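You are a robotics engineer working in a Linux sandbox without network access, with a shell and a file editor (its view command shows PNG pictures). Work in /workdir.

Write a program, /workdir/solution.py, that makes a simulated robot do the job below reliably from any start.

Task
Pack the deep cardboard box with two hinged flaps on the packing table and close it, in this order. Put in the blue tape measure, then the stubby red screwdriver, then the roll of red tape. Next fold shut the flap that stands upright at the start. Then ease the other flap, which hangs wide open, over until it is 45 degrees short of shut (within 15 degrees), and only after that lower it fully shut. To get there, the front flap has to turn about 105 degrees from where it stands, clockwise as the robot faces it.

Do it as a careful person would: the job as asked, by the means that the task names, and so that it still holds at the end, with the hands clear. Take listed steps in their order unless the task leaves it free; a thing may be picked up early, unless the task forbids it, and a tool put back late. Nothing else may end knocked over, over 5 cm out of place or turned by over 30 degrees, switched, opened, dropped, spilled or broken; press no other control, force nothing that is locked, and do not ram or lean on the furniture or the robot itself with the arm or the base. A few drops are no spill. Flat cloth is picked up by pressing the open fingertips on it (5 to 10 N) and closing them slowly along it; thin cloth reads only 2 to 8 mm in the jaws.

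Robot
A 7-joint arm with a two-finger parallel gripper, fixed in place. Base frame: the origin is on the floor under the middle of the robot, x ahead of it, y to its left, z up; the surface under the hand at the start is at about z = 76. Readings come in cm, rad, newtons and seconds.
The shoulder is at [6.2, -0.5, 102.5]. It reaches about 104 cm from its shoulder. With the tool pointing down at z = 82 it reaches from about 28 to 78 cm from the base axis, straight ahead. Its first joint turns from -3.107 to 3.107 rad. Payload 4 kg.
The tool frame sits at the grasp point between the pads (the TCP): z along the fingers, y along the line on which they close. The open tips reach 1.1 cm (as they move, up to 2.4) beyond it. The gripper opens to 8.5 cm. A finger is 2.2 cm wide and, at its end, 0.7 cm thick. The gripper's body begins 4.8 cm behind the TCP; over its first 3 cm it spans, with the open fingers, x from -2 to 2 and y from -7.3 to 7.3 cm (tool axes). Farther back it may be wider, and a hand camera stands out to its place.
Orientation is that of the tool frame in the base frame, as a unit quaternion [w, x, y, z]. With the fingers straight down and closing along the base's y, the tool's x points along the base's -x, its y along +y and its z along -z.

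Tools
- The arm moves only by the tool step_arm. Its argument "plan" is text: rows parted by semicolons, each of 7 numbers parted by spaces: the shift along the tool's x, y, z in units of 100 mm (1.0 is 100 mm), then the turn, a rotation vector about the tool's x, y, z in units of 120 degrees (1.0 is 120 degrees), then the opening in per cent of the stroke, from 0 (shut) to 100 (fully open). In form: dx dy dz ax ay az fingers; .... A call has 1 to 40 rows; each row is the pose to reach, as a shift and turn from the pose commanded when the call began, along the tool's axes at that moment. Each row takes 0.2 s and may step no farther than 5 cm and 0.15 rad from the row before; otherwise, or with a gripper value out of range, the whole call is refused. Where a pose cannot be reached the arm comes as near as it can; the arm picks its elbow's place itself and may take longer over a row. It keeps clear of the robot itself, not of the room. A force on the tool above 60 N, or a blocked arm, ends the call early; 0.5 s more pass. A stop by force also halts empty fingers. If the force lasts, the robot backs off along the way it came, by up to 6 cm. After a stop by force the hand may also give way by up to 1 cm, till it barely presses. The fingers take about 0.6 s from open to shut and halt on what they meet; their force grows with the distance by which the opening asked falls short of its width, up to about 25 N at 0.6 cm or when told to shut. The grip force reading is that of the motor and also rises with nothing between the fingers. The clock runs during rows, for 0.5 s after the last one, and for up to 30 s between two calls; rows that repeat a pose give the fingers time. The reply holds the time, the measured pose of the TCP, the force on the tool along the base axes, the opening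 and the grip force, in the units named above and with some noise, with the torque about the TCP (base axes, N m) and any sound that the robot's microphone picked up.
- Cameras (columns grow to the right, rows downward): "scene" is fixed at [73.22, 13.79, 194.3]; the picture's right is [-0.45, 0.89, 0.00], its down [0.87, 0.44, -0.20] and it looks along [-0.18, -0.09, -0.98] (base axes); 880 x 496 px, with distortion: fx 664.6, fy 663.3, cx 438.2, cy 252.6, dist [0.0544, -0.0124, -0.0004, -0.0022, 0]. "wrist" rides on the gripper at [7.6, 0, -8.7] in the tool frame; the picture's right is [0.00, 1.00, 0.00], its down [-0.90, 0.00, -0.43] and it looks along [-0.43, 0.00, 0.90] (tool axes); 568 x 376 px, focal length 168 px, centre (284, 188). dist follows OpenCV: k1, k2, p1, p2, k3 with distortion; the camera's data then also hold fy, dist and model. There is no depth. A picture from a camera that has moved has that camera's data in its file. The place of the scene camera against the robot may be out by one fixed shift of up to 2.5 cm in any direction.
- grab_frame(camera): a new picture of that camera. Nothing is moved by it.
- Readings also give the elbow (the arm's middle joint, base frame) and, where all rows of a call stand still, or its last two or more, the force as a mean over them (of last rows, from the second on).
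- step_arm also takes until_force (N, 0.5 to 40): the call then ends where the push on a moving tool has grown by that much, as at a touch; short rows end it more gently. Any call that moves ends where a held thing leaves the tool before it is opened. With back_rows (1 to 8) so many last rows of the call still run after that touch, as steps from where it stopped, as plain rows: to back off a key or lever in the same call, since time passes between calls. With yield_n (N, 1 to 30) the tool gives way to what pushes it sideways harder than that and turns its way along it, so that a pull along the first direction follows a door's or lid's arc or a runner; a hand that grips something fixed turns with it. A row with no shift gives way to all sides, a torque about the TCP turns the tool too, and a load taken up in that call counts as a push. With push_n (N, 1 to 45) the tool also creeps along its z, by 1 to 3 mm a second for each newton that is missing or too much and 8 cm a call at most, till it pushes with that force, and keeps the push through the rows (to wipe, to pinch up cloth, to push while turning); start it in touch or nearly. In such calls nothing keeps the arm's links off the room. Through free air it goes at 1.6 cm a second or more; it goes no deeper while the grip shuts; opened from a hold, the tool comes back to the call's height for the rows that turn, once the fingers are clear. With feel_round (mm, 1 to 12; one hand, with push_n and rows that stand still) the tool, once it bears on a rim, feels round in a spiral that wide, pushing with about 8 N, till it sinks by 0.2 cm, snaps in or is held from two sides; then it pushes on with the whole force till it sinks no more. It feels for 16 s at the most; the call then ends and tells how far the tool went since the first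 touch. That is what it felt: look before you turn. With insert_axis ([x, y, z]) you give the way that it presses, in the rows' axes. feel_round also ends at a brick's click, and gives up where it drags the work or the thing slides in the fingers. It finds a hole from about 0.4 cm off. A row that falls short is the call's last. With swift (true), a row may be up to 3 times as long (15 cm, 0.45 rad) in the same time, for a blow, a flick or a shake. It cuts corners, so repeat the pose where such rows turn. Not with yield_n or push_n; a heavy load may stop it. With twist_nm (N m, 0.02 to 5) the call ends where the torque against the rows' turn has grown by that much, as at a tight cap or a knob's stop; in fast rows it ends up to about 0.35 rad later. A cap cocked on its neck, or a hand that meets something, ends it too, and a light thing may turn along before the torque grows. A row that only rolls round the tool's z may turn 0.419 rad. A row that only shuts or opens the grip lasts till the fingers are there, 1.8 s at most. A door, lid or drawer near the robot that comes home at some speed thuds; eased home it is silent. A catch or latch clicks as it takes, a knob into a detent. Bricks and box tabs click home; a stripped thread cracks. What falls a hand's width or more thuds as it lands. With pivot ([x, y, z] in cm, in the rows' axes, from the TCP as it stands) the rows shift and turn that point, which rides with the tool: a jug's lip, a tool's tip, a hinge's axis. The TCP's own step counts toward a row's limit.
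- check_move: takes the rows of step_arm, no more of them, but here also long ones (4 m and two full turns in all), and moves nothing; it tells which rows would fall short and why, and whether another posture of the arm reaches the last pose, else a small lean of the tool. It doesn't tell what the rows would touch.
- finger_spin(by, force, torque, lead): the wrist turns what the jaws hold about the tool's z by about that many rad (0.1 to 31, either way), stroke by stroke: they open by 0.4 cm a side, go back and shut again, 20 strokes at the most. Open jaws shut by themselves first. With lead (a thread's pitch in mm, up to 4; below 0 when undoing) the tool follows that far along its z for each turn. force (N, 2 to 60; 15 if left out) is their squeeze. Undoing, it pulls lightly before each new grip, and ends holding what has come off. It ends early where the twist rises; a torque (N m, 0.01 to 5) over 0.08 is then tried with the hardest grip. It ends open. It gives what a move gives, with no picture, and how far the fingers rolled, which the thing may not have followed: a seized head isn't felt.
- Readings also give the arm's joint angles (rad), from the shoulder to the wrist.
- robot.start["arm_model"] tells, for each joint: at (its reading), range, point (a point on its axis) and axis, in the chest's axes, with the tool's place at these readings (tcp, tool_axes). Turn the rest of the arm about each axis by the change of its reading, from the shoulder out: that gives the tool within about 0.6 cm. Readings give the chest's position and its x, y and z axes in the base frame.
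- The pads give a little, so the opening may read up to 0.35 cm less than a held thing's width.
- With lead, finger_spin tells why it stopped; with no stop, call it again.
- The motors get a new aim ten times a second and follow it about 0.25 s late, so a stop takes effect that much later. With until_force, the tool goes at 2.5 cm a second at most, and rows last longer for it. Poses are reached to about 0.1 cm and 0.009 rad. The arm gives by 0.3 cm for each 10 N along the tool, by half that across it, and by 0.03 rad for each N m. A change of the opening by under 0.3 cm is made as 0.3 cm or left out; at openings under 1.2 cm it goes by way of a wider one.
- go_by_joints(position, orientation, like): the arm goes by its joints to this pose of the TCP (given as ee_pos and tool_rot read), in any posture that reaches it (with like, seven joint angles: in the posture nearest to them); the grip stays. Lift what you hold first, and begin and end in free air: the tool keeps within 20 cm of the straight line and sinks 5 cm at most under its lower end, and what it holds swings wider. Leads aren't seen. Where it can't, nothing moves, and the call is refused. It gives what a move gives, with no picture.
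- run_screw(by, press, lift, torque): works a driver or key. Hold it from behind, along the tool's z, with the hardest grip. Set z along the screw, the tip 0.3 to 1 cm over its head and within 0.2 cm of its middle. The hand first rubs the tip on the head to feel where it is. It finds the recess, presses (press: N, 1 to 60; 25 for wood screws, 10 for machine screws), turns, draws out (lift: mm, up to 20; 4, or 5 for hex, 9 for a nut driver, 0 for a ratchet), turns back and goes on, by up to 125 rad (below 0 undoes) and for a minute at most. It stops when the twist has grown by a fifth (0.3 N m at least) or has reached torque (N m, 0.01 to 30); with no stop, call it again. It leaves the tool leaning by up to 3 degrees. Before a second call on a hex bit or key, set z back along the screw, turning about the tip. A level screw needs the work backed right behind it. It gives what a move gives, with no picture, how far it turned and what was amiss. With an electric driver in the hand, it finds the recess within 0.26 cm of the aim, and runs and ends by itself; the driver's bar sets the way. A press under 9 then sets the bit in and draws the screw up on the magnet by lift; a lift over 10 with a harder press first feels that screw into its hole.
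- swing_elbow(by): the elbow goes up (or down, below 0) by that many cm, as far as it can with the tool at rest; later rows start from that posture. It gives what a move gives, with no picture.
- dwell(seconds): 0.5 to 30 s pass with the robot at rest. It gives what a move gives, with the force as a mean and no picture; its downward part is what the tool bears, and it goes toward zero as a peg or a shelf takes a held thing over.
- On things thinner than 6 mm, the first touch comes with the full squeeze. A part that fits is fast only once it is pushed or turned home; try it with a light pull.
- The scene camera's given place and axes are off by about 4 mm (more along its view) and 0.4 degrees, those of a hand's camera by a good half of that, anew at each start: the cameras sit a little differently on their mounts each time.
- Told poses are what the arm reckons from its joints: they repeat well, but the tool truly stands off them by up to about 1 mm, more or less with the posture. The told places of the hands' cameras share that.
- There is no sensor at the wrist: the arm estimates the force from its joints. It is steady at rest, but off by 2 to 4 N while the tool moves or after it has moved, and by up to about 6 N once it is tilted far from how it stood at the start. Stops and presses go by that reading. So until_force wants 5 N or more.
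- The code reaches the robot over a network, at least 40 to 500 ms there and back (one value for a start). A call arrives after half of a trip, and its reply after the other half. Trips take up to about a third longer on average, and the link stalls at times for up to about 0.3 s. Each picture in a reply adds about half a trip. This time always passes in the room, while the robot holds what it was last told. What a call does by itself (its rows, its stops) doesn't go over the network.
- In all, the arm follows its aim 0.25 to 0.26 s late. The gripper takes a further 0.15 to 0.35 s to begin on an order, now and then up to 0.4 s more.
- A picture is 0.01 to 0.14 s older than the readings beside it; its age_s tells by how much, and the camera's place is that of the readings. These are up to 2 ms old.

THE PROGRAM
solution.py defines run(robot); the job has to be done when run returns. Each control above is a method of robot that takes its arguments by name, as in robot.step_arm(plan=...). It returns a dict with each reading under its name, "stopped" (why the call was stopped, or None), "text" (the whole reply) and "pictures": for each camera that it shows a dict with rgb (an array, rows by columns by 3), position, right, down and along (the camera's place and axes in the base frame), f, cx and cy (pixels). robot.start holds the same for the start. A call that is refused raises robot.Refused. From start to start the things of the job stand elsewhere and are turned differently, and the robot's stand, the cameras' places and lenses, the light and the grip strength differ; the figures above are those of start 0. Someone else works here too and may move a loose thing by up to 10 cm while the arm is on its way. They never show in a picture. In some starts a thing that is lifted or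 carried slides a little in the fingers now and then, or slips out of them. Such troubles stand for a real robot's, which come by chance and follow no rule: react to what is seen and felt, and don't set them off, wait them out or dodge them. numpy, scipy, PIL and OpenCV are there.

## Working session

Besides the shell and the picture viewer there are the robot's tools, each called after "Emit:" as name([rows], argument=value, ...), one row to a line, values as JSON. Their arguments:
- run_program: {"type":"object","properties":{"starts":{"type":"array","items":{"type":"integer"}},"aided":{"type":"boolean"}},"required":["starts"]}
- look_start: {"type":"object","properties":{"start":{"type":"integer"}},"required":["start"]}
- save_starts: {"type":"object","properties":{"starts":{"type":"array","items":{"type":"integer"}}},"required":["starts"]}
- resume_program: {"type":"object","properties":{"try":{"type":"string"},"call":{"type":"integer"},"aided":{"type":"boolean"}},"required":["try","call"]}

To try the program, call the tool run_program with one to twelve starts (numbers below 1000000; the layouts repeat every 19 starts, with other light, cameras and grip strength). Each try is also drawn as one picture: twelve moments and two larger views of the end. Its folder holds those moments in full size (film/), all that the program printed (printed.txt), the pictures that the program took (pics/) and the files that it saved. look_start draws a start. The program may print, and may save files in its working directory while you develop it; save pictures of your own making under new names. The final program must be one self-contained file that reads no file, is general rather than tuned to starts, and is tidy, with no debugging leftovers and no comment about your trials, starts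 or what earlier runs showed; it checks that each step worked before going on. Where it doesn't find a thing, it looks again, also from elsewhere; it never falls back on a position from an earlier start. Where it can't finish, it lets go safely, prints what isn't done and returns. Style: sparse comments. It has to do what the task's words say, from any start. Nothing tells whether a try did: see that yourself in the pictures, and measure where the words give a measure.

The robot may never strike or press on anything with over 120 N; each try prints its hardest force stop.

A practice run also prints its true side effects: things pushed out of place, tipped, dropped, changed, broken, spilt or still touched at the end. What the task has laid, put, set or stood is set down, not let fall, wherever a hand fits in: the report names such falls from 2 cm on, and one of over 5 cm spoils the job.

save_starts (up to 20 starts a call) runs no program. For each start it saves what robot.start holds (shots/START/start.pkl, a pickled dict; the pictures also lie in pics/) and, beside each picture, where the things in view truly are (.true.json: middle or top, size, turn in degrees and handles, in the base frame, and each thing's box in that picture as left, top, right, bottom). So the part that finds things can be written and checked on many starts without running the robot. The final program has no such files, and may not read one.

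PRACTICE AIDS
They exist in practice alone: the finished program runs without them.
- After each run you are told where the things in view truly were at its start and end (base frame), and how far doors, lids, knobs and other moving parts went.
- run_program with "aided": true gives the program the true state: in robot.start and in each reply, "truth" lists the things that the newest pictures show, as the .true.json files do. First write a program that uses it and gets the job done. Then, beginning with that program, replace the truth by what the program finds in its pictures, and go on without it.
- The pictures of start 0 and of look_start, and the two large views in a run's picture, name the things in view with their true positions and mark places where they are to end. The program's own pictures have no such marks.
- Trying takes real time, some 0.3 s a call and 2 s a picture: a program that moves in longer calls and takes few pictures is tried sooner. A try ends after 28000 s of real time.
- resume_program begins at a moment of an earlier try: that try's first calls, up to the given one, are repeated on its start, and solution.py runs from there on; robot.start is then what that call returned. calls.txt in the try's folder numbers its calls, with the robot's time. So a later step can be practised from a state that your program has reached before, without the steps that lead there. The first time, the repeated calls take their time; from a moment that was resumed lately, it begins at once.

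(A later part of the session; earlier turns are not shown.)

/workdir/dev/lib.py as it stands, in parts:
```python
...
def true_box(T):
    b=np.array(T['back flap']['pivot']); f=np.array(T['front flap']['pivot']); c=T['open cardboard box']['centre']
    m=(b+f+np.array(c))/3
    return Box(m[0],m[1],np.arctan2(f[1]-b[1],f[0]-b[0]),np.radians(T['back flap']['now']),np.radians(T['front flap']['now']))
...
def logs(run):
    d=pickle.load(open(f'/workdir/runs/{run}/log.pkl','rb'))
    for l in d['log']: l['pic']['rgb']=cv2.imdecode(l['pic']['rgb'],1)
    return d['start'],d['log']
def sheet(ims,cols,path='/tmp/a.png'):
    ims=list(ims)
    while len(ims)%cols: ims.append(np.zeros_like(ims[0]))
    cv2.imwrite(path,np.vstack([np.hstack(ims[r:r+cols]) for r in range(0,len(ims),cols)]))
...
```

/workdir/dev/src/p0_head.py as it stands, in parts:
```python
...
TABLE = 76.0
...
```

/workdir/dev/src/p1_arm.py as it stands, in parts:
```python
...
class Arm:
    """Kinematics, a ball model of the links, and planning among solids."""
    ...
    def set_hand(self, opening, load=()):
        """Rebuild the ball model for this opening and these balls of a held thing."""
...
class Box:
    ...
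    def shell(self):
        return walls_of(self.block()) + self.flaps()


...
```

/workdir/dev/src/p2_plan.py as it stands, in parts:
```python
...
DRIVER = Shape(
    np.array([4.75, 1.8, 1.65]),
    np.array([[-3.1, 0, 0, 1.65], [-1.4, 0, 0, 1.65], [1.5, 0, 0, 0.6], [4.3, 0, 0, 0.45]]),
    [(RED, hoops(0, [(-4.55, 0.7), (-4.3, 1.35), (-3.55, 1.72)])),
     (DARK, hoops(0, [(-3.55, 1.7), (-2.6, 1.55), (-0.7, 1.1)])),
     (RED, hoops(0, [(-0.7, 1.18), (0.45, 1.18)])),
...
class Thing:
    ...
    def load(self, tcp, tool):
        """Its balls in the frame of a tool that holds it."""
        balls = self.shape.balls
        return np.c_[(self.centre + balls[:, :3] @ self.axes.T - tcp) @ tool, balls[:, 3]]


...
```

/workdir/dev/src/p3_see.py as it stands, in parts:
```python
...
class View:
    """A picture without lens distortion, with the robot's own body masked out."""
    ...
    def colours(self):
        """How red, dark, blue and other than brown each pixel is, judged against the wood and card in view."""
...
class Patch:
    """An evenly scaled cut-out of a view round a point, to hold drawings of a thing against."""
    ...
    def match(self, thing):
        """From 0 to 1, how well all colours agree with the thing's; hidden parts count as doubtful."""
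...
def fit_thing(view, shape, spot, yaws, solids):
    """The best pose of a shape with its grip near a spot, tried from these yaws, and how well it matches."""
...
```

```bash
cd /workdir/dev; cat src/p4_move.py src/p5_job.py; cat devlog.py mk.sh
```

```text
# ---------------------------------------------------------------- moving

class Mover:
    """Sends planned motions to the robot and keeps track of where it is."""

    def __init__(self, robot):
        self.robot = robot
        self.arm = Arm(robot.start)
        self.opening = FULL_OPEN
        self.load = ()
        self.note(robot.start)

    def note(self, reply, aim=None):
        """Take in a reply; `aim` is the pose last commanded, if the call was meant to end there."""
        self.stopped = reply["stopped"]
        self.q = np.array(reply["joint angles"])
        self.width = reply["gripper_width"]
        self.tcp, self.tool = tool_pose(reply)
        arrived = aim is not None and not self.stopped and "out of reach" not in reply["text"]
        self.aim = aim if arrived else (self.tcp, self.tool)
        return arrived

    def poses(self, path):
        """Tool poses along a joint path."""
        dense = [np.linspace(a, b, int(np.abs(b - a).max() / 0.12) + 2)[1:] for a, b in zip(path, path[1:])]
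        now = self.arm.posture(np.vstack([path[0], *dense]))
        return list(zip(now.tcp, now.tool))

    def spaced(self, poses, pace):
        steps, (tcp, tool) = [], self.aim
        for next_tcp, next_tool in poses:
            turn = Rotation.from_matrix(tool.T @ next_tool).as_rotvec()
            count = int(max(np.linalg.norm(next_tcp - tcp), 25 * np.linalg.norm(turn)) / pace) + 1
            steps += [(tcp + s * (next_tcp - tcp), tool @ Rotation.from_rotvec(s * turn).as_matrix())
                      for s in np.arange(1, count + 1) / count]
            tcp, tool = next_tcp, next_tool
        return steps

    def glide(self, poses, pace=2.0, **options):
        """Take the tool through these poses, `pace` cm a row at most; False if it stopped short."""
        steps = self.spaced(poses, pace)
        for first in range(0, len(steps), 40):
            chunk, (tcp, tool) = steps[first:first + 40], self.aim
            rows = [(*((p - tcp) @ tool / 10), *Rotation.from_matrix(tool.T @ m).as_rotvec(degrees=True) / 120,
                     100 * self.opening / FULL_OPEN) for p, m in chunk]
            plan = ";".join(" ".join(f"{value:.5f}" for value in row) for row in rows)
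            if not self.note(self.robot.step_arm(plan=plan, **options), chunk[-1]):
                return False
        return True

    def nearest(self, poses):
        return int(np.argmin([np.linalg.norm(tcp - self.tcp) for tcp, _ in poses]))

    def feel(self, poses, force, pace=1.5):
        """Glide until something is met. The force reading wanders, so a touch has to repeat to count."""
        steps, touch = self.spaced(poses, pace), None
        while not self.glide(steps, 1.1 * pace, until_force=force):
            if not self.stopped or self.emptied() or (touch is not None and np.linalg.norm(self.tcp - touch) < 0.6):
                return False
            touch = self.tcp
            steps = steps[max(self.nearest(steps) - 1 - int(0.7 / pace), 0):]
            self.glide(steps[:1])
        return True

    def withdraw(self, poses):
        """Join a path at its nearest pose and follow it to the end."""
        for _ in range(3):
            if self.glide(poses[self.nearest(poses):]):
                return
        raise Trouble("the hand is stuck")

        self.opening = float(np.clip(opening, 0, FULL_OPEN))
        self.glide([self.aim] * 3)

    def emptied(self):
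        return len(self.load) > 0 and self.width < 1.2

    def hop(self, q, splits=2):
        """Go straight in joint space; what that refuses is done in tool steps."""
        now = self.arm.posture(q)
        x, y, z, w = Rotation.from_matrix(now.tool).as_quat()
        try:
            reply = self.robot.go_by_joints(position=now.tcp.tolist(), orientation=[w, x, y, z], like=q.tolist())
        except self.robot.Refused:
            if splits:
                return self.hop((self.q + q) / 2, splits - 1) and self.hop(q, splits - 1)
            return self.glide(self.poses([self.q, q]), 1.5)
        return self.note(reply, (now.tcp, now.tool))

    def travel(self, goal, solids):
        """Go to a posture through free air; False if no way is found or the arm is stopped."""
        self.arm.set_hand(self.width, self.load)
        route = self.arm.route(self.q, goal, solids)
        if route is None:
            return False
        for a, b in zip(route, route[1:]):
            count = int((np.abs(b - a) / [0.8, 0.6, 0.8, 0.6, 1.2, 0.9, 2.0]).max()) + 1
            for q in np.linspace(a, b, count + 1)[1:]:
                if not self.hop(q) or self.emptied():
                    return False
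        return True


# ---------------------------------------------------------------- the job

def first_plan(plan, *args):
    """The planners start from random postures, so a failure is worth a second and third go."""
    return next((path for path in (plan(*args) for _ in range(3)) if path is not None), None)


class Job(Mover):
    SEARCH_SPOTS = [np.array([x, y, TABLE]) for x, y in ((45, 0), (40, 35), (40, -35), (70, 25), (70, -25))]

    def __init__(self, robot):
        super().__init__(robot)
        self.box, self.tray = Box(60.0, 0.0, 0.0), []
        self.scene_shift = np.zeros(3)
        self.things = {}
        self.way_back = None

    # Looking

    def look(self, camera="wrist"):
        picture = self.robot.grab_frame(camera=camera)["pictures"][camera]
        self.arm.set_hand(self.width, self.load)
        if camera == "scene":
            return View(picture, self.arm, self.q, 2.5, self.scene_shift)
        return View(picture, self.arm, self.q, 0.3)

    def clutter(self, but=None):
        return STAND + self.tray + [thing.solid() for name, thing in self.things.items() if name != but]

    def room(self):
        return self.clutter() + [self.box.block(), *self.box.flaps(), table_top(raised=8)]

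    def hover(self, target, height, solids):
        """Bring the hand's camera over a point."""
        eye = np.r_[target[:2] - 10 * unit(target[:2]), height]
        self.arm.set_hand(self.width, self.load)
        return any(self.travel(q, solids) for q in plan_view(self.arm, target, eye, solids))

    def survey(self):
        """Find the box roughly, then exactly from above; that also tells the scene camera's offset."""
        anywhere = STAND + [table_top((UPPER_ARM,), RIM + FLAP_LENGTH - TABLE)]
        box, strength = search_box(self.look("scene"), self.box)
        spots = iter(self.SEARCH_SPOTS)
        for _ in range(8):
            if strength < 0.35:
                self.hover(next(spots, self.SEARCH_SPOTS[0]), RIM + 45, anywhere)
                box, strength = max((search_box(self.look(camera), box) for camera in ("scene", "wrist")),
                                    key=lambda fit: fit[1])
                continue
            self.box = box
            self.hover(box.place([0, 0, RIM]), RIM + 36, self.room() + [box.flap(FRONT, box.back)])
            wrist = self.look()
            box, strength = search_box(wrist, box)
            if strength > 0.35 and np.hypot(box.x - self.box.x, box.y - self.box.y) < 8:
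                break
        else:
            raise Trouble("the box was not found")
        self.box = box
        scene = self.look("scene")
        seen, strength = refit_box(scene, box)
        shift = np.array([box.x - seen.x, box.y - seen.y, 0])
        if strength > 0.35 and np.linalg.norm(self.scene_shift + shift) < 4.5:
            self.scene_shift = self.scene_shift + shift
            scene.eye = scene.eye + shift
        self.tray = search_tray([scene, wrist], box) or self.tray
        for item in ITEMS:
            self.spot(item, wrist)
            self.spot(item, scene)

    def spot(self, item, view):
        """Look for an item in a view and remember where it lies."""
        thing = search_thing(view, item.shapes, self.box.shell() + self.tray)
        if thing:
            self.things[item.name] = thing
        return thing

    def locate(self, item):
        """Find an item: from here, then from over the places where it may be."""
        last = self.things.pop(item.name, None)
        places = ([last.centre] if last else []) + [self.box.place([0, 0, TABLE])] + self.SEARCH_SPOTS
        for place in [None] + places:
            if place is None or self.hover(place, RIM + 25, self.room()):
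                thing = self.spot(item, self.look("scene")) or self.spot(item, self.look())
                if thing:
                    return thing
        raise Trouble(f"the {item.name} was not found")

    # Packing

    def approach(self, item, thing):
        """Bring the open fingers round a thing. Returns the way back out, or None, and the thing as last seen."""
        def plan(thing, start=None):
            return plan_grasp(self.arm, thing, self.clutter(item.name) + [self.box.block()] + self.box.flaps(), start)

        path = first_plan(plan, thing)
        if path is None:
            self.hover(thing.centre, RIM + 10, self.room())
            return None, self.spot(item, self.look())
        self.set_grip(thing.shape.opening)
        if not self.travel(path[-1], self.room()):
            return None, thing
        view = self.look()
        seen = {other.name: self.spot(other, view) for other in ITEMS}[item.name]
        if not seen or not seen.lies_like(thing, 3.0, 0.3):
            return None, seen
        path = plan(seen, path[None, :1])
        if path is None:
            return None, seen
        way_out = self.poses(path)
        arrived = self.feel(way_out[::-1], 10)
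        thing = self.spot(item, self.look())
        if arrived and thing and thing.lies_like(seen, 0.8, 0.2):
            return way_out, seen
        self.withdraw(way_out)
        return None, self.spot(item, self.look())

    def pick_up(self, item, thing):
        """Grasp and lift; returns the path into the box, or None, and the thing as last seen."""
        way_out, thing = self.approach(item, thing)
        if not way_out:
            return None, thing
        self.set_grip(0)
        path, load = None, thing.load(self.tcp, self.tool)
        if abs(self.width - thing.shape.width) < 0.6:
            path = first_plan(plan_set_down, self.arm, self.box, thing.shape, load, self.tool[2],
                              self.clutter(item.name), item.slot)
        if path is None:
            self.set_grip(thing.shape.opening)
        else:
            self.load, self.way_back = load, (self.q, way_out)
            del self.things[item.name]
        self.withdraw(way_out)
        return path, thing if path is not None else self.spot(item, self.look())

    def set_down(self, way_out):
        """Lower the load along a path until it bears, let go and withdraw; False if it did not get down."""
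        tcp, tool = way_out[0]
        low = [pose for pose in way_out if pose[0][2] < tcp[2] + 4]
        if self.feel(way_out[len(low):][::-1], 15):
            self.feel(low[::-1] + [(tcp - 1.5 * UP, tool)], 6, pace=0.3)
        down = not self.emptied() and self.tcp[2] < tcp[2] + 3.5
        if down:
            self.set_grip(self.width + 1.2)
            self.load = ()
        self.withdraw(way_out)
        return down

    def let_go(self):
        """Put back what the hand still holds."""
        if len(self.load) and not self.emptied():
            self.travel(self.arm.follow(*self.way_back)[-1], self.room())
            self.set_down(self.way_back[1])
        if self.emptied():
            self.load = ()

    def pack(self, item):
        thing = None
        for _ in range(14):
            thing = thing or self.locate(item)
            if self.box.holds(thing.centre):
                return
            path, thing = self.pick_up(item, thing)
            if path is None:
                continue
            if not self.emptied() and self.travel(path[-1], self.room()) and self.set_down(self.poses(path)):
                if not self.spot(item, self.look()):
                    place = self.arm.posture(path[0]).tcp
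                    self.things[item.name] = Thing(ROLL, np.r_[place[:2], TABLE + 2], 0.0)
                thing = self.things[item.name]
            else:
                self.things[item.name] = replace(thing, centre=np.r_[self.tcp[:2], thing.centre[2]])
                self.let_go()
                thing = None
        raise Trouble(f"the {item.name} could not be put in the box")

    # Closing

    def measure_flap(self, end):
        self.hover(self.box.place([0, 0, RIM]), RIM + 36, self.room())
        angle = flap_angle([self.look(), self.look("scene")], self.box, end)
        self.box = self.box.with_angle(end, angle)
        return angle

    def fold(self, end, degrees, tolerance):
        """Push a flap over to an angle, slowly at the end, and see that it stays there."""
        goal = np.radians(degrees)
        self.set_grip(0)
        for _ in range(4):
            first = self.box.angle(end)
            path = first_plan(plan_push, self.arm, self.box, end, first + 0.05, goal, self.clutter())
            if path is not None and self.travel(path[0], self.room()):
                if self.glide(self.poses(path[:-3]), 1.2) and self.glide(self.poses(path[-4:-2]), 0.25):
                    self.box = self.box.with_angle(end, goal)
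                    self.withdraw(self.poses(path[-3:]))
                else:
                    self.glide([(self.tcp + 8 * UP, self.tool)])
            if self.measure_flap(end) < goal + np.radians(tolerance):
                return
        raise Trouble("the flap would not stay where it was pushed")


def run(robot):
    job = Job(robot)
    steps = [("find the box", job.survey),
             *[(f"put in the {item.name}", partial(job.pack, item)) for item in ITEMS],
             ("shut the upright flap", partial(job.fold, BACK, 0, 5)),
             ("ease the other flap to 45 degrees", partial(job.fold, FRONT, 45, 10)),
             ("shut the other flap", partial(job.fold, FRONT, 0, 5))]
    for count, (_, step) in enumerate(steps):
        try:
            step()
        except (Trouble, robot.Refused) as trouble:
            print(f"Stopped: {trouble}. Not done: {', '.join(name for name, _ in steps[count:])}.")
            with suppress(Trouble, robot.Refused):
                job.let_go()
            return
    print("The box is packed and shut.")


# ---- development only
import pickle, time, traceback
_out=[]
def say(*a): _out.append(' '.join(str(x) for x in a))
class Spy:
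    def __init__(s,robot):
        s._r=robot; s.start=robot.start; s.Refused=robot.Refused; s.log=[]; s.last=robot.start; s.truth={}; s.n=0; s.tag=''
        s._t(robot.start)
    def _t(s,r):
        for t in r.get('truth') or []: s.truth[t['name']]=t
    def __getattr__(s,name):
        f=getattr(s._r,name)
        def g(**k):
            s.n+=1
            try: r=f(**k)
            except s.Refused as e:
                say('  #%d %s REFUSED %s'%(s.n,name,e)); raise
            s._t(r)
            if name=='grab_frame':
                p=dict(r['pictures'][k['camera']]); p['rgb']=cv2.imencode('.png',p['rgb'],[cv2.IMWRITE_PNG_COMPRESSION,1])[1]
                s.log.append(dict(n=s.n,tag=s.tag,cam=k['camera'],pic=p,state={a:s.last[a] for a in ('ee_pos','tool_rot','joint angles','gripper_width')},truth=dict(s.truth),fresh=[t['name'] for t in r.get('truth') or []]))
                say('  #%d picture %s %s'%(s.n,k['camera'],s.tag))
            elif 'ee_pos' in r:
                extra=[l[:200] for l in r['text'].split('\n') if not l.startswith(('time_s','ee_pos','tool_rot','wrist_f','moment','gripper','chest','elbow','joint','mean f','truth'))]
                dq=' dq %.2f'%np.abs(np.array(r['joint angles'])-k['like']).max() if 'like' in k else ''
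                say('  #%d %s%s t%.1f %s F%s w%.2f g%.0f%s %s%s'%(s.n,name[:4],k.get('until_force',''),r['time_s'],r['ee_pos'],r['wrist_force'],r['gripper_width'],r['gripper_force'],dq,'STOP[%s] '%r['stopped'] if r['stopped'] else '',' | '.join(extra)[:260]))
                s.last=r
            return r
        return g
    def save(s):
        pickle.dump(dict(start=dict(s.start),log=s.log),open('log.pkl','wb')); open('dev.txt','w').write('\n'.join(_out)+'\n')
def true_box(T):
    b=np.array(T['back flap']['pivot']); f=np.array(T['front flap']['pivot']); c=T['open cardboard box']['centre']
    m=(b+f+np.array(c))/3
    return Box(m[0],m[1],np.arctan2(f[1]-b[1],f[0]-b[0]),np.radians(T['back flap']['now']),np.radians(T['front flap']['now']))
_NAMES={'tape measure':'tape measure','screwdriver':'stubby screwdriver','roll of tape':'insulating tape'}
_run=run
def run(robot):
    spy=Spy(robot); G=globals()
    def wrap(owner,name,after,tag=False):
        f=getattr(owner,name) if owner else G[name]
        def g(*a,**k):
            old=spy.tag
            if tag: spy.tag=name+(':'+a[1].name.split()[-1] if len(a)>1 and hasattr(a[1],'name') else ''); say('>',spy.tag,*([a[1:]] if name=='fold' else []))
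            r=f(*a,**k); spy.tag=old
            try:
                m=after(r,*a,**k)
                if m is not None: say(name,m)
            except Exception as e: say(name,'log error',repr(e))
            return r
        if owner: setattr(owner,name,g)
        else: G[name]=g
    def boxerr(b):
        if 'back flap' not in spy.truth: return '%.1f %.1f %.2f'%(b.x,b.y,b.yaw)
        t=true_box(spy.truth); return 'err %s %.1fdeg'%(t.local(np.array([b.x,b.y,0]))[:2].round(2),np.degrees(np.angle(np.exp(1j*(b.yaw-t.yaw)))))
    def spot(r,job,item,view):
        t=spy.truth.get(_NAMES[item.name]); tr='true %s tilt %s'%(t['centre'],t['tilt']) if t else ''
        if r is None: return item.name+' NONE '+tr
        e='err %.2f %.0fdeg'%(np.linalg.norm((r.centre-t['centre'])[:2]),0 if r.shape.round else np.degrees(np.angle(np.exp(1j*(r.yaw-np.radians(t['yaw'])))))) if t else r.centre.round(1)
        return '%s s%d m%.2f %s %s'%(item.name,item.shapes.index(r.shape),Patch(view,r.centre,job.box.shell()).match(r),e,tr)
    wrap(None,'search_box',lambda r,*a:'%.2f %s'%(r[1],boxerr(r[0])))
    wrap(None,'search_tray',lambda r,*a:np.mean([w.centre for w in r],0).round() if r else 'none')
    wrap(None,'best_path',lambda r,arm,paths,cost,task,solids,least:'FAILED' if r is None else 'gap %.2f'%arm.clearance(r,solids).min())
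    wrap(None,'flap_angle',lambda r,v,b,e:'%.0f true %s'%(np.degrees(r),[spy.truth[n]['now'] for n in('back flap','front flap') if n in spy.truth]))
    wrap(Job,'spot',spot)
    wrap(Job,'survey',lambda r,j:'%s shift %s'%(boxerr(j.box),j.scene_shift.round(1)),True)
    wrap(Mover,'travel',lambda r,j,g,s:'FAILED' if not r else 'dev %.2f'%np.abs(j.q-g).max() if np.abs(j.q-g).max()>.08 else None)
    wrap(Job,'set_down',lambda r,j,w:r,True)
    for n in ('locate','approach','pick_up','let_go','pack','fold','measure_flap'): wrap(Job,n,lambda *a:None,True)
    t0=time.process_time()
    try: _run(spy)
    except Exception: say(traceback.format_exc()); raise
    finally:
        spy.save(); print('calls',spy.n,'cpu %.0f'%(time.process_time()-t0),'stops',sum('STOP[' in l and 'step6' not in l for l in _out),'approaches',sum(l.startswith('> approach') for l in _out),'pushes',sum(l.startswith('> measure_flap') for l in _out))
#!/bin/bash
cd /workdir/dev
if [ "$1" = final ]; then cat src/p*.py > ../solution.py; else cat src/p*.py devlog.py > ../solution.py; fi
python -c "compile(open('/workdir/solution.py').read(),'s','exec')"
```

```bash
cd /workdir; ls runs; sed -n '/#4[0-9] /,$p' runs/011_start1/dev.txt | cut -c1-230 | head -120
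```

```text
002_start0
003_start0
004_start0
005_start0
006_start11
006_start13
006_start5
006_start6
010_start0
010_start5
010_start6
011_start1
011_start10
011_start2
011_start3
011_start4
011_start7
011_start8
011_start9
  #40 step t104.8 [68.84, 5.12, 89.78] F[0.3, -0.4, 0.0] w3.60 g39 
  #41 go_b t106.3 [74.04, 4.18, 102.64] F[-0.2, -0.6, 1.5] w3.60 g39 dq 0.01 
  #42 go_b t108.0 [65.36, -6.04, 102.67] F[0.7, -1.3, 1.1] w3.60 g39 dq 0.05 
  #43 go_b t110.4 [64.27, -11.75, 105.97] F[-2.0, 0.4, 2.2] w0.00 g32 dq 0.01 STOP[the held thing left the tool; the commanded pose is now the measured one] heard: thud | stopped: the held thing left the tool; the commanded pose i
travel FAILED
> let_go
> locate:screwdriver
  #44 picture scene locate:screwdriver
spot screwdriver s0 m0.76 err 0.55 2deg true [63.0, -9.5, 77.7] tilt 1
> pick_up:screwdriver
> approach:screwdriver
best_path gap 2.01
  #45 step t113.0 [64.27, -11.74, 105.95] F[-1.8, 0.4, 2.4] w6.24 g0 
  #46 go_b t114.5 [64.96, -11.3, 99.41] F[-0.3, 0.0, 1.9] w6.24 g0 dq 0.01 
  #47 go_b t116.0 [66.81, -10.7, 90.3] F[-0.4, -0.3, 0.2] w6.24 g0 dq 0.01 
  #48 go_b t117.2 [62.99, -8.92, 89.72] F[1.5, -0.2, 1.0] w6.24 g0 dq 0.02 
  #49 picture wrist approach:screwdriver
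spot tape measure NONE true [45.0, -4.5, 79.7] tilt 1
spot screwdriver s0 m0.85 err 0.09 -0deg true [63.0, -9.5, 77.6] tilt 0
spot roll of tape s0 m0.87 err 0.21 0deg true [55.9, 23.8, 76.9] tilt 0
best_path gap 2.00
  #50 step10 t124.4 [61.09, -8.99, 78.98] F[1.3, -0.6, 1.3] w6.24 g0 
  #51 picture wrist approach:screwdriver
spot screwdriver s0 m0.79 err 3.56 -180deg true [63.0, -9.5, 77.6] tilt 0
  #52 step t127.4 [62.91, -9.53, 89.62] F[0.4, -0.6, 1.3] w6.24 g0 
  #53 picture wrist approach:screwdriver
spot screwdriver s0 m0.84 err 0.17 -0deg true [63.0, -9.5, 77.6] tilt 0
> pick_up:screwdriver
> approach:screwdriver
best_path gap 2.00
  #54 step t129.3 [62.93, -9.53, 89.69] F[0.0, -0.5, 1.5] w6.24 g0 
  #55 go_b t130.2 [62.97, -9.55, 89.69] F[-0.1, 0.2, 1.6] w6.24 g0 dq 0.01 
  #56 picture wrist approach:screwdriver
spot tape measure NONE true [45.0, -4.5, 79.7] tilt 1
spot screwdriver s0 m0.87 err 0.09 -0deg true [63.0, -9.5, 77.6] tilt 0
spot roll of tape s0 m0.86 err 0.21 0deg true [55.9, 23.8, 76.9] tilt 0
best_path gap 2.00
  #57 step10 t137.4 [61.1, -8.95, 78.86] F[-0.4, 0.8, 1.6] w6.24 g0 
  #58 picture wrist approach:screwdriver
spot screwdriver s0 m0.79 err 3.56 -180deg true [63.0, -9.5, 77.6] tilt 0
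  #59 step t140.3 [62.97, -9.54, 89.68] F[0.3, 0.2, -0.2] w6.24 g0 
  #60 picture wrist approach:screwdriver
spot screwdriver s0 m0.85 err 0.17 -0deg true [63.0, -9.5, 77.6] tilt 0
> pick_up:screwdriver
> approach:screwdriver
best_path gap 2.00
  #61 step t142.3 [62.97, -9.53, 89.67] F[0.3, 0.3, 0.0] w6.24 g0 
  #62 go_b t143.1 [62.98, -9.53, 89.67] F[0.4, 0.2, 0.0] w6.24 g0 dq 0.01 
  #63 picture wrist approach:screwdriver
spot tape measure NONE true [45.0, -4.5, 79.7] tilt 1
spot screwdriver s0 m0.86 err 0.17 -0deg true [63.0, -9.5, 77.6] tilt 0
spot roll of tape s0 m0.86 err 0.27 0deg true [55.9, 23.8, 76.9] tilt 0
best_path gap 2.00
  #64 step10 t150.3 [60.98, -8.95, 78.94] F[1.5, 0.4, 0.7] w6.24 g0 
  #65 picture wrist approach:screwdriver
spot screwdriver s0 m0.80 err 3.58 -180deg true [63.0, -9.5, 77.6] tilt 0
  #66 step t153.2 [62.88, -9.51, 89.65] F[1.0, 0.9, 1.2] w6.24 g0 
  #67 picture wrist approach:screwdriver
spot screwdriver s0 m0.85 err 0.17 -0deg true [63.0, -9.5, 77.6] tilt 0
> pick_up:screwdriver
> approach:screwdriver
best_path gap 2.00
  #68 step t155.2 [62.88, -9.49, 89.66] F[1.0, 1.0, 1.0] w6.24 g0 
  #69 go_b t156.0 [62.88, -9.49, 89.66] F[1.0, 1.0, 0.9] w6.24 g0 dq 0.01 
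  #70 picture wrist approach:screwdriver
spot tape measure NONE true [45.0, -4.5, 79.7] tilt 1
spot screwdriver s0 m0.86 err 0.12 -0deg true [63.0, -9.5, 77.6] tilt 0
spot roll of tape s0 m0.86 err 0.21 0deg true [55.9, 23.8, 76.9] tilt 0
best_path gap 2.00
  #71 step10 t163.2 [61.04, -9.01, 78.9] F[0.8, 0.4, 0.5] w6.24 g0 
  #72 picture wrist approach:screwdriver
spot screwdriver s0 m0.79 err 3.58 -179deg true [63.0, -9.5, 77.6] tilt 0
  #73 step t166.1 [62.94, -9.5, 89.66] F[-0.3, 0.1, 1.8] w6.24 g0 
  #74 picture wrist approach:screwdriver
spot screwdriver s0 m0.88 err 0.04 1deg true [63.0, -9.5, 77.6] tilt 0
> pick_up:screwdriver
> approach:screwdriver
best_path gap 2.01
  #75 step t168.1 [62.94, -9.51, 89.62] F[-0.5, 0.5, 1.8] w6.24 g0 
  #76 go_b t168.9 [62.98, -9.45, 89.64] F[0.0, 1.2, 1.4] w6.24 g0 dq 0.02 
  #77 picture wrist approach:screwdriver
spot tape measure NONE true [45.0, -4.5, 79.7] tilt 1
spot screwdriver s0 m0.87 err 0.09 -0deg true [63.0, -9.5, 77.6] tilt 0
spot roll of tape s0 m0.87 err 0.21 0deg true [55.9, 23.8, 76.9] tilt 0
best_path gap 2.01
  #78 step10 t176.3 [61.12, -8.98, 78.84] F[0.4, -0.8, 0.5] w6.24 g0 
  #79 picture wrist approach:screwdriver
spot screwdriver s0 m0.80 err 3.56 180deg true [63.0, -9.5, 77.6] tilt 0
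  #80 step t179.2 [62.92, -9.55, 89.67] F[0.7, 0.4, 0.7] w6.24 g0 
  #81 picture wrist approach:screwdriver
spot screwdriver s0 m0.87 err 0.13 -0deg true [63.0, -9.5, 77.6] tilt 0
> pick_up:screwdriver
> approach:screwdriver
best_path gap 2.01
  #82 step t181.2 [62.94, -9.54, 89.64] F[0.7, 0.5, 0.7] w6.24 g0 
  #83 go_b t182.0 [62.94, -9.55, 89.64] F[0.6, 0.5, 0.9] w6.24 g0 dq 0.02 
  #84 picture wrist approach:screwdriver
spot tape measure NONE true [45.0, -4.5, 79.7] tilt 1
spot screwdriver s0 m0.87 err 0.09 -0deg true [63.0, -9.5, 77.6] tilt 0
spot roll of tape s0 m0.86 err 0.25 0deg true [55.9, 23.8, 76.9] tilt 0
best_path gap 2.00
  #85 step10 t189.3 [61.1, -8.98, 78.94] F[1.9, 0.2, 1.6] w6.24 g0 
  #86 picture wrist approach:screwdriver
spot screwdriver s0 m0.80 err 3.56 -180deg true [63.0, -9.5, 77.6] tilt 0
  #87 step t192.2 [62.9, -9.54, 89.7] F[-0.4, -1.2, 0.4] w6.24 g0 
  #88 picture wrist approach:screwdriver
spot screwdriver s0 m0.85 err 0.17 -0deg true [63.0, -9.5, 77.6] tilt 0
> pick_up:screwdriver
> approach:screwdriver
best_path gap 2.00
  #89 step t194.2 [62.92, -9.55, 89.66] F[-0.2, -1.4, 0.4] w6.24 g0 
  #90 go_b t195.0 [62.95, -9.55, 89.66] F[-0.2, -0.8, 0.5] w6.24 g0 dq 0.03 
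  #91 picture wrist approach:screwdriver
spot tape measure NONE true [45.0, -4.5, 79.7] tilt 1
spot screwdriver s0 m0.82 err 0.17 -0deg true [63.0, -9.5, 77.6] tilt 0
spot roll of tape s0 m0.86 err 0.27 0deg true [55.9, 23.8, 76.9] tilt 0
best_path gap 2.00
  #92 step10 t202.2 [61.0, -9.01, 78.87] F[0.3, 0.3, 2.0] w6.24 g0 
  #93 picture wrist approach:screwdriver
spot screwdriver s0 m0.80 err 3.56 180deg true [63.0, -9.5, 77.6] tilt 0
```

```bash
cd /workdir; sed -n '/> fold/,$p' runs/011_start4/dev.txt | cut -c1-230 | head -70; cat dev/lib.py dev/util.py
```

```text
> fold (-1, 0, 5)
  #71 step t198.7 [83.3, -4.11, 110.94] F[0.2, 0.2, 2.2] w0.00 g30 
best_path FAILED
best_path FAILED
best_path FAILED
> measure_flap
  #72 go_b t203.2 [63.03, -5.24, 128.12] F[0.0, -0.5, 0.9] w0.00 g30 dq 0.04 
  #73 picture wrist measure_flap
  #74 picture scene measure_flap
flap_angle 90 true [90.0, 150.6]
best_path gap 0.92
  #75 go_b t207.5 [87.02, 13.57, 131.58] F[0.1, -1.5, 1.8] w0.00 g30 dq 0.02 
  #76 go_by_joints REFUSED it found no way there; nothing moved
  #77 go_b t209.5 [93.73, 21.26, 135.22] F[0.0, -1.9, 1.4] w0.00 g29 dq 0.03 
  #78 go_by_joints REFUSED it found no way there; nothing moved
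  #79 go_b t210.9 [95.9, 23.9, 136.81] F[-0.5, -1.0, 0.3] w0.00 g30 dq 0.02 
  #80 go_b t212.2 [97.52, 25.32, 137.96] F[-0.4, -3.0, 2.0] w0.00 g30 dq 0.14 
  #81 go_by_joints REFUSED it found no way there; nothing moved
  #82 go_by_joints REFUSED it found no way there; nothing moved
  #83 go_b t213.7 [98.45, 26.35, 138.51] F[-0.5, -2.7, 1.6] w0.00 g30 dq 0.16 
  #84 go_b t215.4 [98.88, 26.28, 138.19] F[0.2, -1.6, 0.8] w0.00 g30 dq 0.02 
  #85 go_b t217.3 [98.08, 23.94, 134.22] F[0.7, -3.1, 0.0] w0.00 g30 dq 0.04 
  #86 go_b t220.3 [86.97, 18.59, 117.21] F[0.7, -3.4, 2.7] w0.00 g30 dq 0.06 
  #87 step t228.9 [74.27, 2.79, 108.53] F[2.3, 0.0, 2.7] w0.00 g29 
  #88 step t231.9 [74.06, 2.45, 106.06] F[1.5, 0.9, 4.5] w0.00 g30 heard: thud
  #89 step t233.6 [74.85, 3.72, 111.56] F[-0.3, -1.4, 0.6] w0.00 g30 
> measure_flap
  #90 go_b t236.9 [91.93, 1.71, 141.46] F[2.4, -2.6, 3.0] w0.00 g30 dq 0.01 
  #91 go_b t240.3 [90.9, 15.46, 156.44] F[-1.9, -1.3, 1.3] w0.00 g30 dq 0.04 
  #92 go_b t243.6 [84.01, 16.07, 141.98] F[0.6, -2.8, 1.3] w0.00 g30 dq 0.02 
  #93 go_b t246.9 [63.05, -5.28, 128.13] F[0.9, -1.1, 0.7] w0.00 g30 dq 0.02 
  #94 picture wrist measure_flap
  #95 picture scene measure_flap
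flap_angle 1 true [-0.0, 150.8]
> fold (1, 45, 10)
  #96 step t248.5 [63.07, -5.26, 128.12] F[0.8, -1.1, 0.7] w0.00 g30 
best_path gap 2.27
  #97 go_b t251.2 [60.76, -9.66, 124.12] F[0.4, -0.7, 0.7] w0.00 g30 dq 0.00 
  #98 go_b t253.3 [59.05, -14.84, 118.88] F[-0.2, -3.4, 1.0] w0.00 g30 dq 0.04 
  #99 go_b t256.6 [55.59, -25.15, 119.64] F[0.6, -2.3, -0.2] w0.00 g30 dq 0.04 
  #100 go_b t258.6 [50.84, -40.1, 117.96] F[-0.9, -2.1, 2.2] w0.00 g30 dq 0.01 
  #101 go_b t260.0 [47.62, -39.03, 108.27] F[0.9, -3.2, 2.7] w0.00 g29 dq 0.01 
  #102 step t268.5 [63.02, -12.49, 118.6] F[0.9, -2.3, -0.7] w0.00 g30 
  #103 step t269.5 [63.78, -11.2, 117.78] F[-1.4, -0.6, -0.8] w0.00 g30 
  #104 step t272.4 [64.76, -9.52, 116.27] F[-1.1, -1.6, -0.5] w0.00 g30 
  #105 step t274.2 [62.36, -15.84, 120.14] F[-1.3, -0.5, -0.7] w0.00 g29 
> measure_flap
  #106 go_b t279.5 [64.83, -13.13, 122.09] F[2.1, -1.3, 3.1] w0.00 g30 dq 0.04 
  #107 go_b t281.6 [63.1, -5.32, 128.13] F[-0.3, -1.5, 0.2] w0.00 g29 dq 0.06 
  #108 picture wrist measure_flap
  #109 picture scene measure_flap
flap_angle 43 true [-0.0, 44.7]
> fold (1, 0, 5)
  #110 step t283.2 [63.02, -5.26, 128.14] F[-0.7, -0.6, 1.7] w0.00 g30 
best_path gap 2.48
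  #111 go_b t286.2 [67.75, -11.4, 125.32] F[-0.8, 1.6, 1.3] w0.00 g29 dq 0.01 
  #112 go_b t288.5 [68.25, -17.29, 122.45] F[-0.8, 0.9, 1.7] w0.00 g30 dq 0.02 
  #113 step t292.8 [70.23, -6.13, 108.58] F[-0.3, -1.7, 2.6] w0.00 g30 
  #114 step t295.8 [69.96, -5.29, 106.24] F[0.2, -1.4, 2.9] w0.00 g30 
  #115 step t297.6 [70.76, -9.07, 112.5] F[1.2, -1.3, 0.1] w0.00 g30 
> measure_flap
  #116 go_b t299.9 [69.25, -7.05, 120.53] F[0.8, 0.7, -0.1] w0.00 g30 dq 0.03 
  #117 go_b t302.2 [63.08, -5.22, 128.12] F[2.5, -0.4, 1.6] w0.00 g29 dq 0.04 
  #118 picture wrist measure_flap
  #119 picture scene measure_flap
flap_angle 0 true [-0.0, -0.0]
import glob
from util import *
for f in sorted(glob.glob('/workdir/dev/src/p*.py')): exec(compile(open(f).read(),f,'exec'))
def true_box(T):
    b=np.array(T['back flap']['pivot']); f=np.array(T['front flap']['pivot']); c=T['open cardboard box']['centre']
    m=(b+f+np.array(c))/3
    return Box(m[0],m[1],np.arctan2(f[1]-b[1],f[0]-b[0]),np.radians(T['back flap']['now']),np.radians(T['front flap']['now']))
def draw_solid(im,p,s,col,K=1):
    import itertools
    C=np.array(list(itertools.product((-1,1),repeat=3)))
    X=s.centre+(C*s.half)@s.axes.T
    for a in range(8):
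        for b in range(a):
            if (C[a]!=C[b]).sum()==1:
                L=np.linspace(X[a],X[b],12); L=L[(L-p['position'])@p['along']>2]
                if len(L)>1: cv2.polylines(im,[np.int32(((proj(p,L)+.5)*K-.5)*16)],False,col,1,cv2.LINE_AA,4)
def draw_arm(im,p,arm,q,K=1):
    B=arm.balls(arm.posture(np.array(q))); uv=(proj(p,B)+.5)*K-.5; z=(B-p['position'])@p['along']
    m=np.zeros(im.shape[:2],np.uint8)
    for c,r,zz in zip(uv,arm.radius,z):
        if zz>3: cv2.circle(m,tuple(np.int32(c*16)),int(r*p['f']/zz*K*16),255,-1,8,4)
    cv2.drawContours(im,cv2.findContours(m,cv2.RETR_LIST,cv2.CHAIN_APPROX_NONE)[0],-1,(0,255,0),1)
def true_things(T):
    out=[]
    for n,sh in (('tape measure',MEASURE),('stubby screwdriver',DRIVER),('insulating tape',ROLL)):
        out.append(Thing(sh,np.r_[T[n]['centre'][:2],TABLE+sh.half[2]],np.radians(T[n]['yaw'])))
    return out
def logs(run):
    d=pickle.load(open(f'/workdir/runs/{run}/log.pkl','rb'))
    for l in d['log']: l['pic']['rgb']=cv2.imdecode(l['pic']['rgb'],1)
    return d['start'],d['log']
def sheet(ims,cols,path='/tmp/a.png'):
    ims=list(ims)
    while len(ims)%cols: ims.append(np.zeros_like(ims[0]))
    cv2.imwrite(path,np.vstack([np.hstack(ims[r:r+cols]) for r in range(0,len(ims),cols)]))
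def lab(im,t):
    im=np.ascontiguousarray(im); cv2.putText(im,str(t),(4,16),0,.55,(0,255,255),1,cv2.LINE_AA); return im
import json,pickle,numpy as np,cv2
from scipy.spatial.transform import Rotation as R
np.set_printoptions(precision=3,suppress=True,linewidth=200)
def load(i):
    s=pickle.load(open(f'/workdir/shots/{i}/start.pkl','rb'))
    T={}
    for c in ('wrist','scene'):
        for t in json.load(open(f'/workdir/shots/{i}/pics/000_{c}.true.json'))['things']: T[t['name']]=t
    return s,T
def proj(p,X):
    X=np.atleast_2d(X)-p['position']
    z=X@p['along']; x=X@p['right']/z; y=X@p['down']/z
    d=p.get('dist')
    if d is not None:
        r2=x*x+y*y; k=1+d[0]*r2+d[1]*r2**2+d[4]*r2**3
        x,y=x*k+2*d[2]*x*y+d[3]*(r2+2*x*x), y*k+d[2]*(r2+2*y*y)+2*d[3]*x*y
    return np.c_[p['f']*x+p['cx'],p.get('fy',p['f'])*y+p['cy']]
def qmat(q): return R.from_quat([*q[1:],q[0]]).as_matrix()
```

```bash
cd /workdir/dev; export OMP_NUM_THREADS=1; cat > d7.py <<'E'
from lib import *
st,L=logs('011_start1'); arm=Arm(st)
ims=[]
for l in L:
    if l['n'] in (49,51):
        q=np.array(l['state']['joint angles']); arm.set_hand(l['state']['gripper_width'])
        v=View(l['pic'],arm,q,.3)
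        t=l['truth']['stubby screwdriver']; th=Thing(DRIVER,np.r_[t['centre'][:2],TABLE+1.65],np.radians(t['yaw']))
        box=true_box(l['truth'])
        P=Patch(v,th.grip,box.shell())
        print(P.match(th), fit_thing(v,DRIVER,th.grip,[th.yaw],box.shell())[1], fit_thing(v,DRIVER,th.grip,[th.yaw+np.pi],box.shell())[1])
        im=cv2.resize(l['pic']['rgb'][...,::-1],None,fx=1.5,fy=1.5)
        ims.append(im)
        m=np.uint8(v.colours[...,:3]*255*(0.4+0.6*v.free[...,None]))[...,[2,1,0]]
        ims.append(cv2.resize(m,None,fx=1.5,fy=1.5))
sheet(ims,2)
E
python d7.py
```

```text
0.8481069973345254 0.8517115920082403 0.8065147181775436
0.8141775929171058 0.820213222826223 0.7998182623569701
```

View /tmp/a.png

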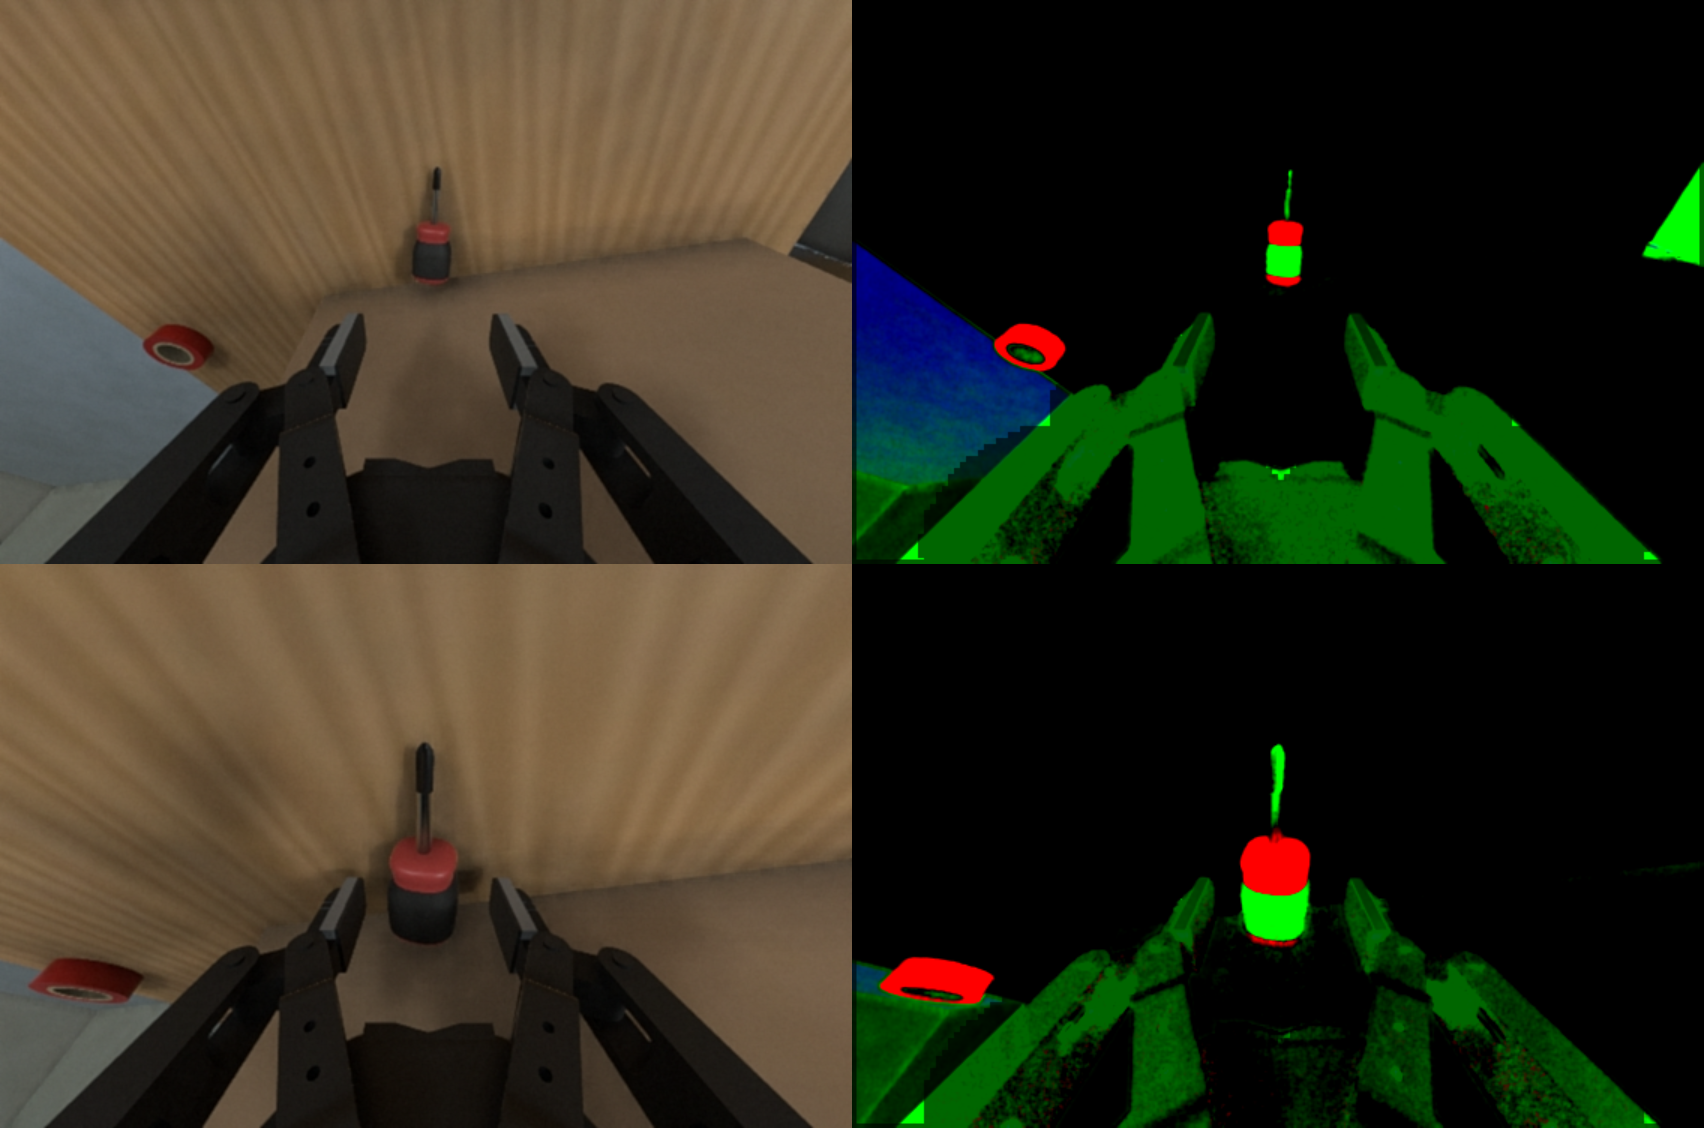

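```bash
cd /workdir/dev; export OMP_NUM_THREADS=1; grep -c thud ../runs/01*/dev.txt; cat t_plan.py; python - <<'E'
from lib import *
for i in range(19):
    s,T=load(i); b=true_box(T)
    print(i,'box %.0f %.0f %.0f'%(b.x,b.y,np.degrees(b.yaw)),[(n[:8],[round(c) for c in t['centre'][:2]]) for n,t in T.items() if 'flap' not in n and 'cardboard box' not in n or 'shallow' in n])
print(T.keys())
E
```

```text
../runs/010_start0/dev.txt:0
../runs/010_start5/dev.txt:0
../runs/010_start6/dev.txt:0
../runs/011_start1/dev.txt:1
../runs/011_start10/dev.txt:0
../runs/011_start2/dev.txt:1
../runs/011_start3/dev.txt:0
../runs/011_start4/dev.txt:1
../runs/011_start7/dev.txt:0
../runs/011_start8/dev.txt:0
../runs/011_start9/dev.txt:0
from lib import *
import time,sys
_bp=best_path
last={}
def best_path(arm,paths,cost,task,solids,least):
    r=_bp(arm,paths,cost,task,solids,least)
    last['gap']=arm.clearance(paths,solids).min(1); last['cost']=cost
    if r is not None:
        now=arm.posture(r); f=arm.follow(r[0],zip(now.tcp,now.tool))
        last['s']='gap %.1f cost %4.0f dev %.2f'%(arm.clearance(r,solids).min(),cost.min(),np.abs(f-r).max())
    else:
        now=arm.posture(paths)
        last['s']='FAIL %s %s %s'%(last['gap'].round(1),cost.round(),np.abs(task(now.tcp,now.tool)[...,:3]).max((1,2)).round(1))
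    return r
import lib; lib.best_path=best_path
tilt=lambda arm,q: np.degrees(np.arccos(-arm.posture(q).tool[2,2]))
for i in map(int,sys.argv[1:]):
    s,T=load(i); arm=Arm(s); box=true_box(T); things=true_things(T); packed=[]
    for k,th in enumerate(things):
        t0=time.time()
        g=plan_grasp(arm,th,STAND+[box.block()]+box.flaps()+[o.solid() for o in things[k+1:]])
        a=last['s']
        if g is None: print(i,k,a); continue
        now=arm.posture(g[0]); ld=th.load(now.tcp,now.tool); t1=time.time()
        p=plan_set_down(arm,box,th.shape,ld,now.tool[2],STAND+[o.solid() for o in packed],(-9,9,0)[k])
        if p is None: print(i,k,a,last['s']); continue
        e=arm.posture(p[0]); c=e.tcp+e.tool@((th.centre-now.tcp)@now.tool); ax=e.tool@now.tool.T@th.axes[:,0]
        packed.append(Thing(th.shape,c,np.arctan2(ax[1],ax[0]))); t2=time.time()
        r=arm.route(g[-1],p[-1],STAND+[box.block(),table_top()]+box.flaps()+[o.solid() for o in things[k+1:]])
        print(i,k,'grasp',a,'tilt %2.0f'%tilt(arm,g[0]),'| put',last['s'],'tilt %2.0f'%tilt(arm,p[0]),'q4 %.2f'%p[:,3].min(),box.local(c).round(0)[:2],'route',None if r is None else len(r),'t %.1f %.1f %.1f'%(t1-t0,t2-t1,time.time()-t2))
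    o=[]
    for end,a,b in ((BACK,90,0),(FRONT,150,45),(FRONT,45,0)):
        t0=time.time(); p=plan_push(arm,box,end,np.radians(a),np.radians(b),STAND); box=box.with_angle(end,np.radians(b))
        o.append(last['s']+' t%.1f'%(time.time()-t0))
    print(i,'flaps',' | '.join(o))
0 box 76 10 114 [('tape mea', [48, 13]), ('stubby s', [33, 1]), ('insulati', [43, -16])]
1 box 46 -15 -96 [('tape mea', [73, 25]), ('stubby s', [71, 5]), ('insulati', [56, 24])]
2 box 75 7 111 [('tape mea', [53, 27]), ('stubby s', [44, 14]), ('insulati', [52, 2])]
3 box 71 8 -112 [('tape mea', [48, 12]), ('stubby s', [33, -11]), ('insulati', [44, -8])]
4 box 77 -6 -136 [('tape mea', [50, 32]), ('stubby s', [48, -5]), ('insulati', [48, 7])]
5 box 70 -7 -87 [('tape mea', [79, 21]), ('stubby s', [48, 10]), ('insulati', [34, 5])]
6 box 55 -18 16 [('tape mea', [72, 30]), ('stubby s', [40, 20]), ('insulati', [54, 35])]
7 box 37 -62 -153 [('tape mea', [65, -38]), ('stubby s', [61, -29]), ('insulati', [41, -24])]
8 box 84 7 93 [('tape mea', [50, 25]), ('stubby s', [46, 2]), ('insulati', [59, -11])]
9 box 82 -1 83 [('tape mea', [48, 20]), ('stubby s', [48, 34]), ('insulati', [50, -11])]
10 box 50 -22 42 [('tape mea', [68, 20]), ('stubby s', [60, 19]), ('insulati', [29, 26])]
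11 box 85 -10 84 [('tape mea', [50, 17]), ('stubby s', [40, 25]), ('insulati', [47, -12])]
12 box 76 6 94 [('tape mea', [30, 40]), ('stubby s', [40, 25]), ('insulati', [56, 12])]
13 box 59 23 -180 [('tape mea', [46, 66]), ('stubby s', [42, 53]), ('insulati', [33, 45])]
14 box 51 36 -121 [('tape mea', [38, 69]), ('stubby s', [26, 57]), ('insulati', [8, 60])]
15 box 78 16 83 [('tape mea', [46, 29]), ('stubby s', [50, -2]), ('insulati', [57, -20])]
16 box 72 -18 47 [('tape mea', [36, -23]), ('stubby s', [34, -5]), ('insulati', [31, -34])]
17 box 78 -19 98 [('tape mea', [56, 30]), ('stubby s', [36, 23]), ('insulati', [42, -27])]
18 box 74 6 80 [('tape mea', [45, 25]), ('stubby s', [48, 2]), ('insulati', [46, -17])]
dict_keys(['tape measure', 'open cardboard box', 'stubby screwdriver', 'insulating tape', 'back flap', 'front flap'])
```

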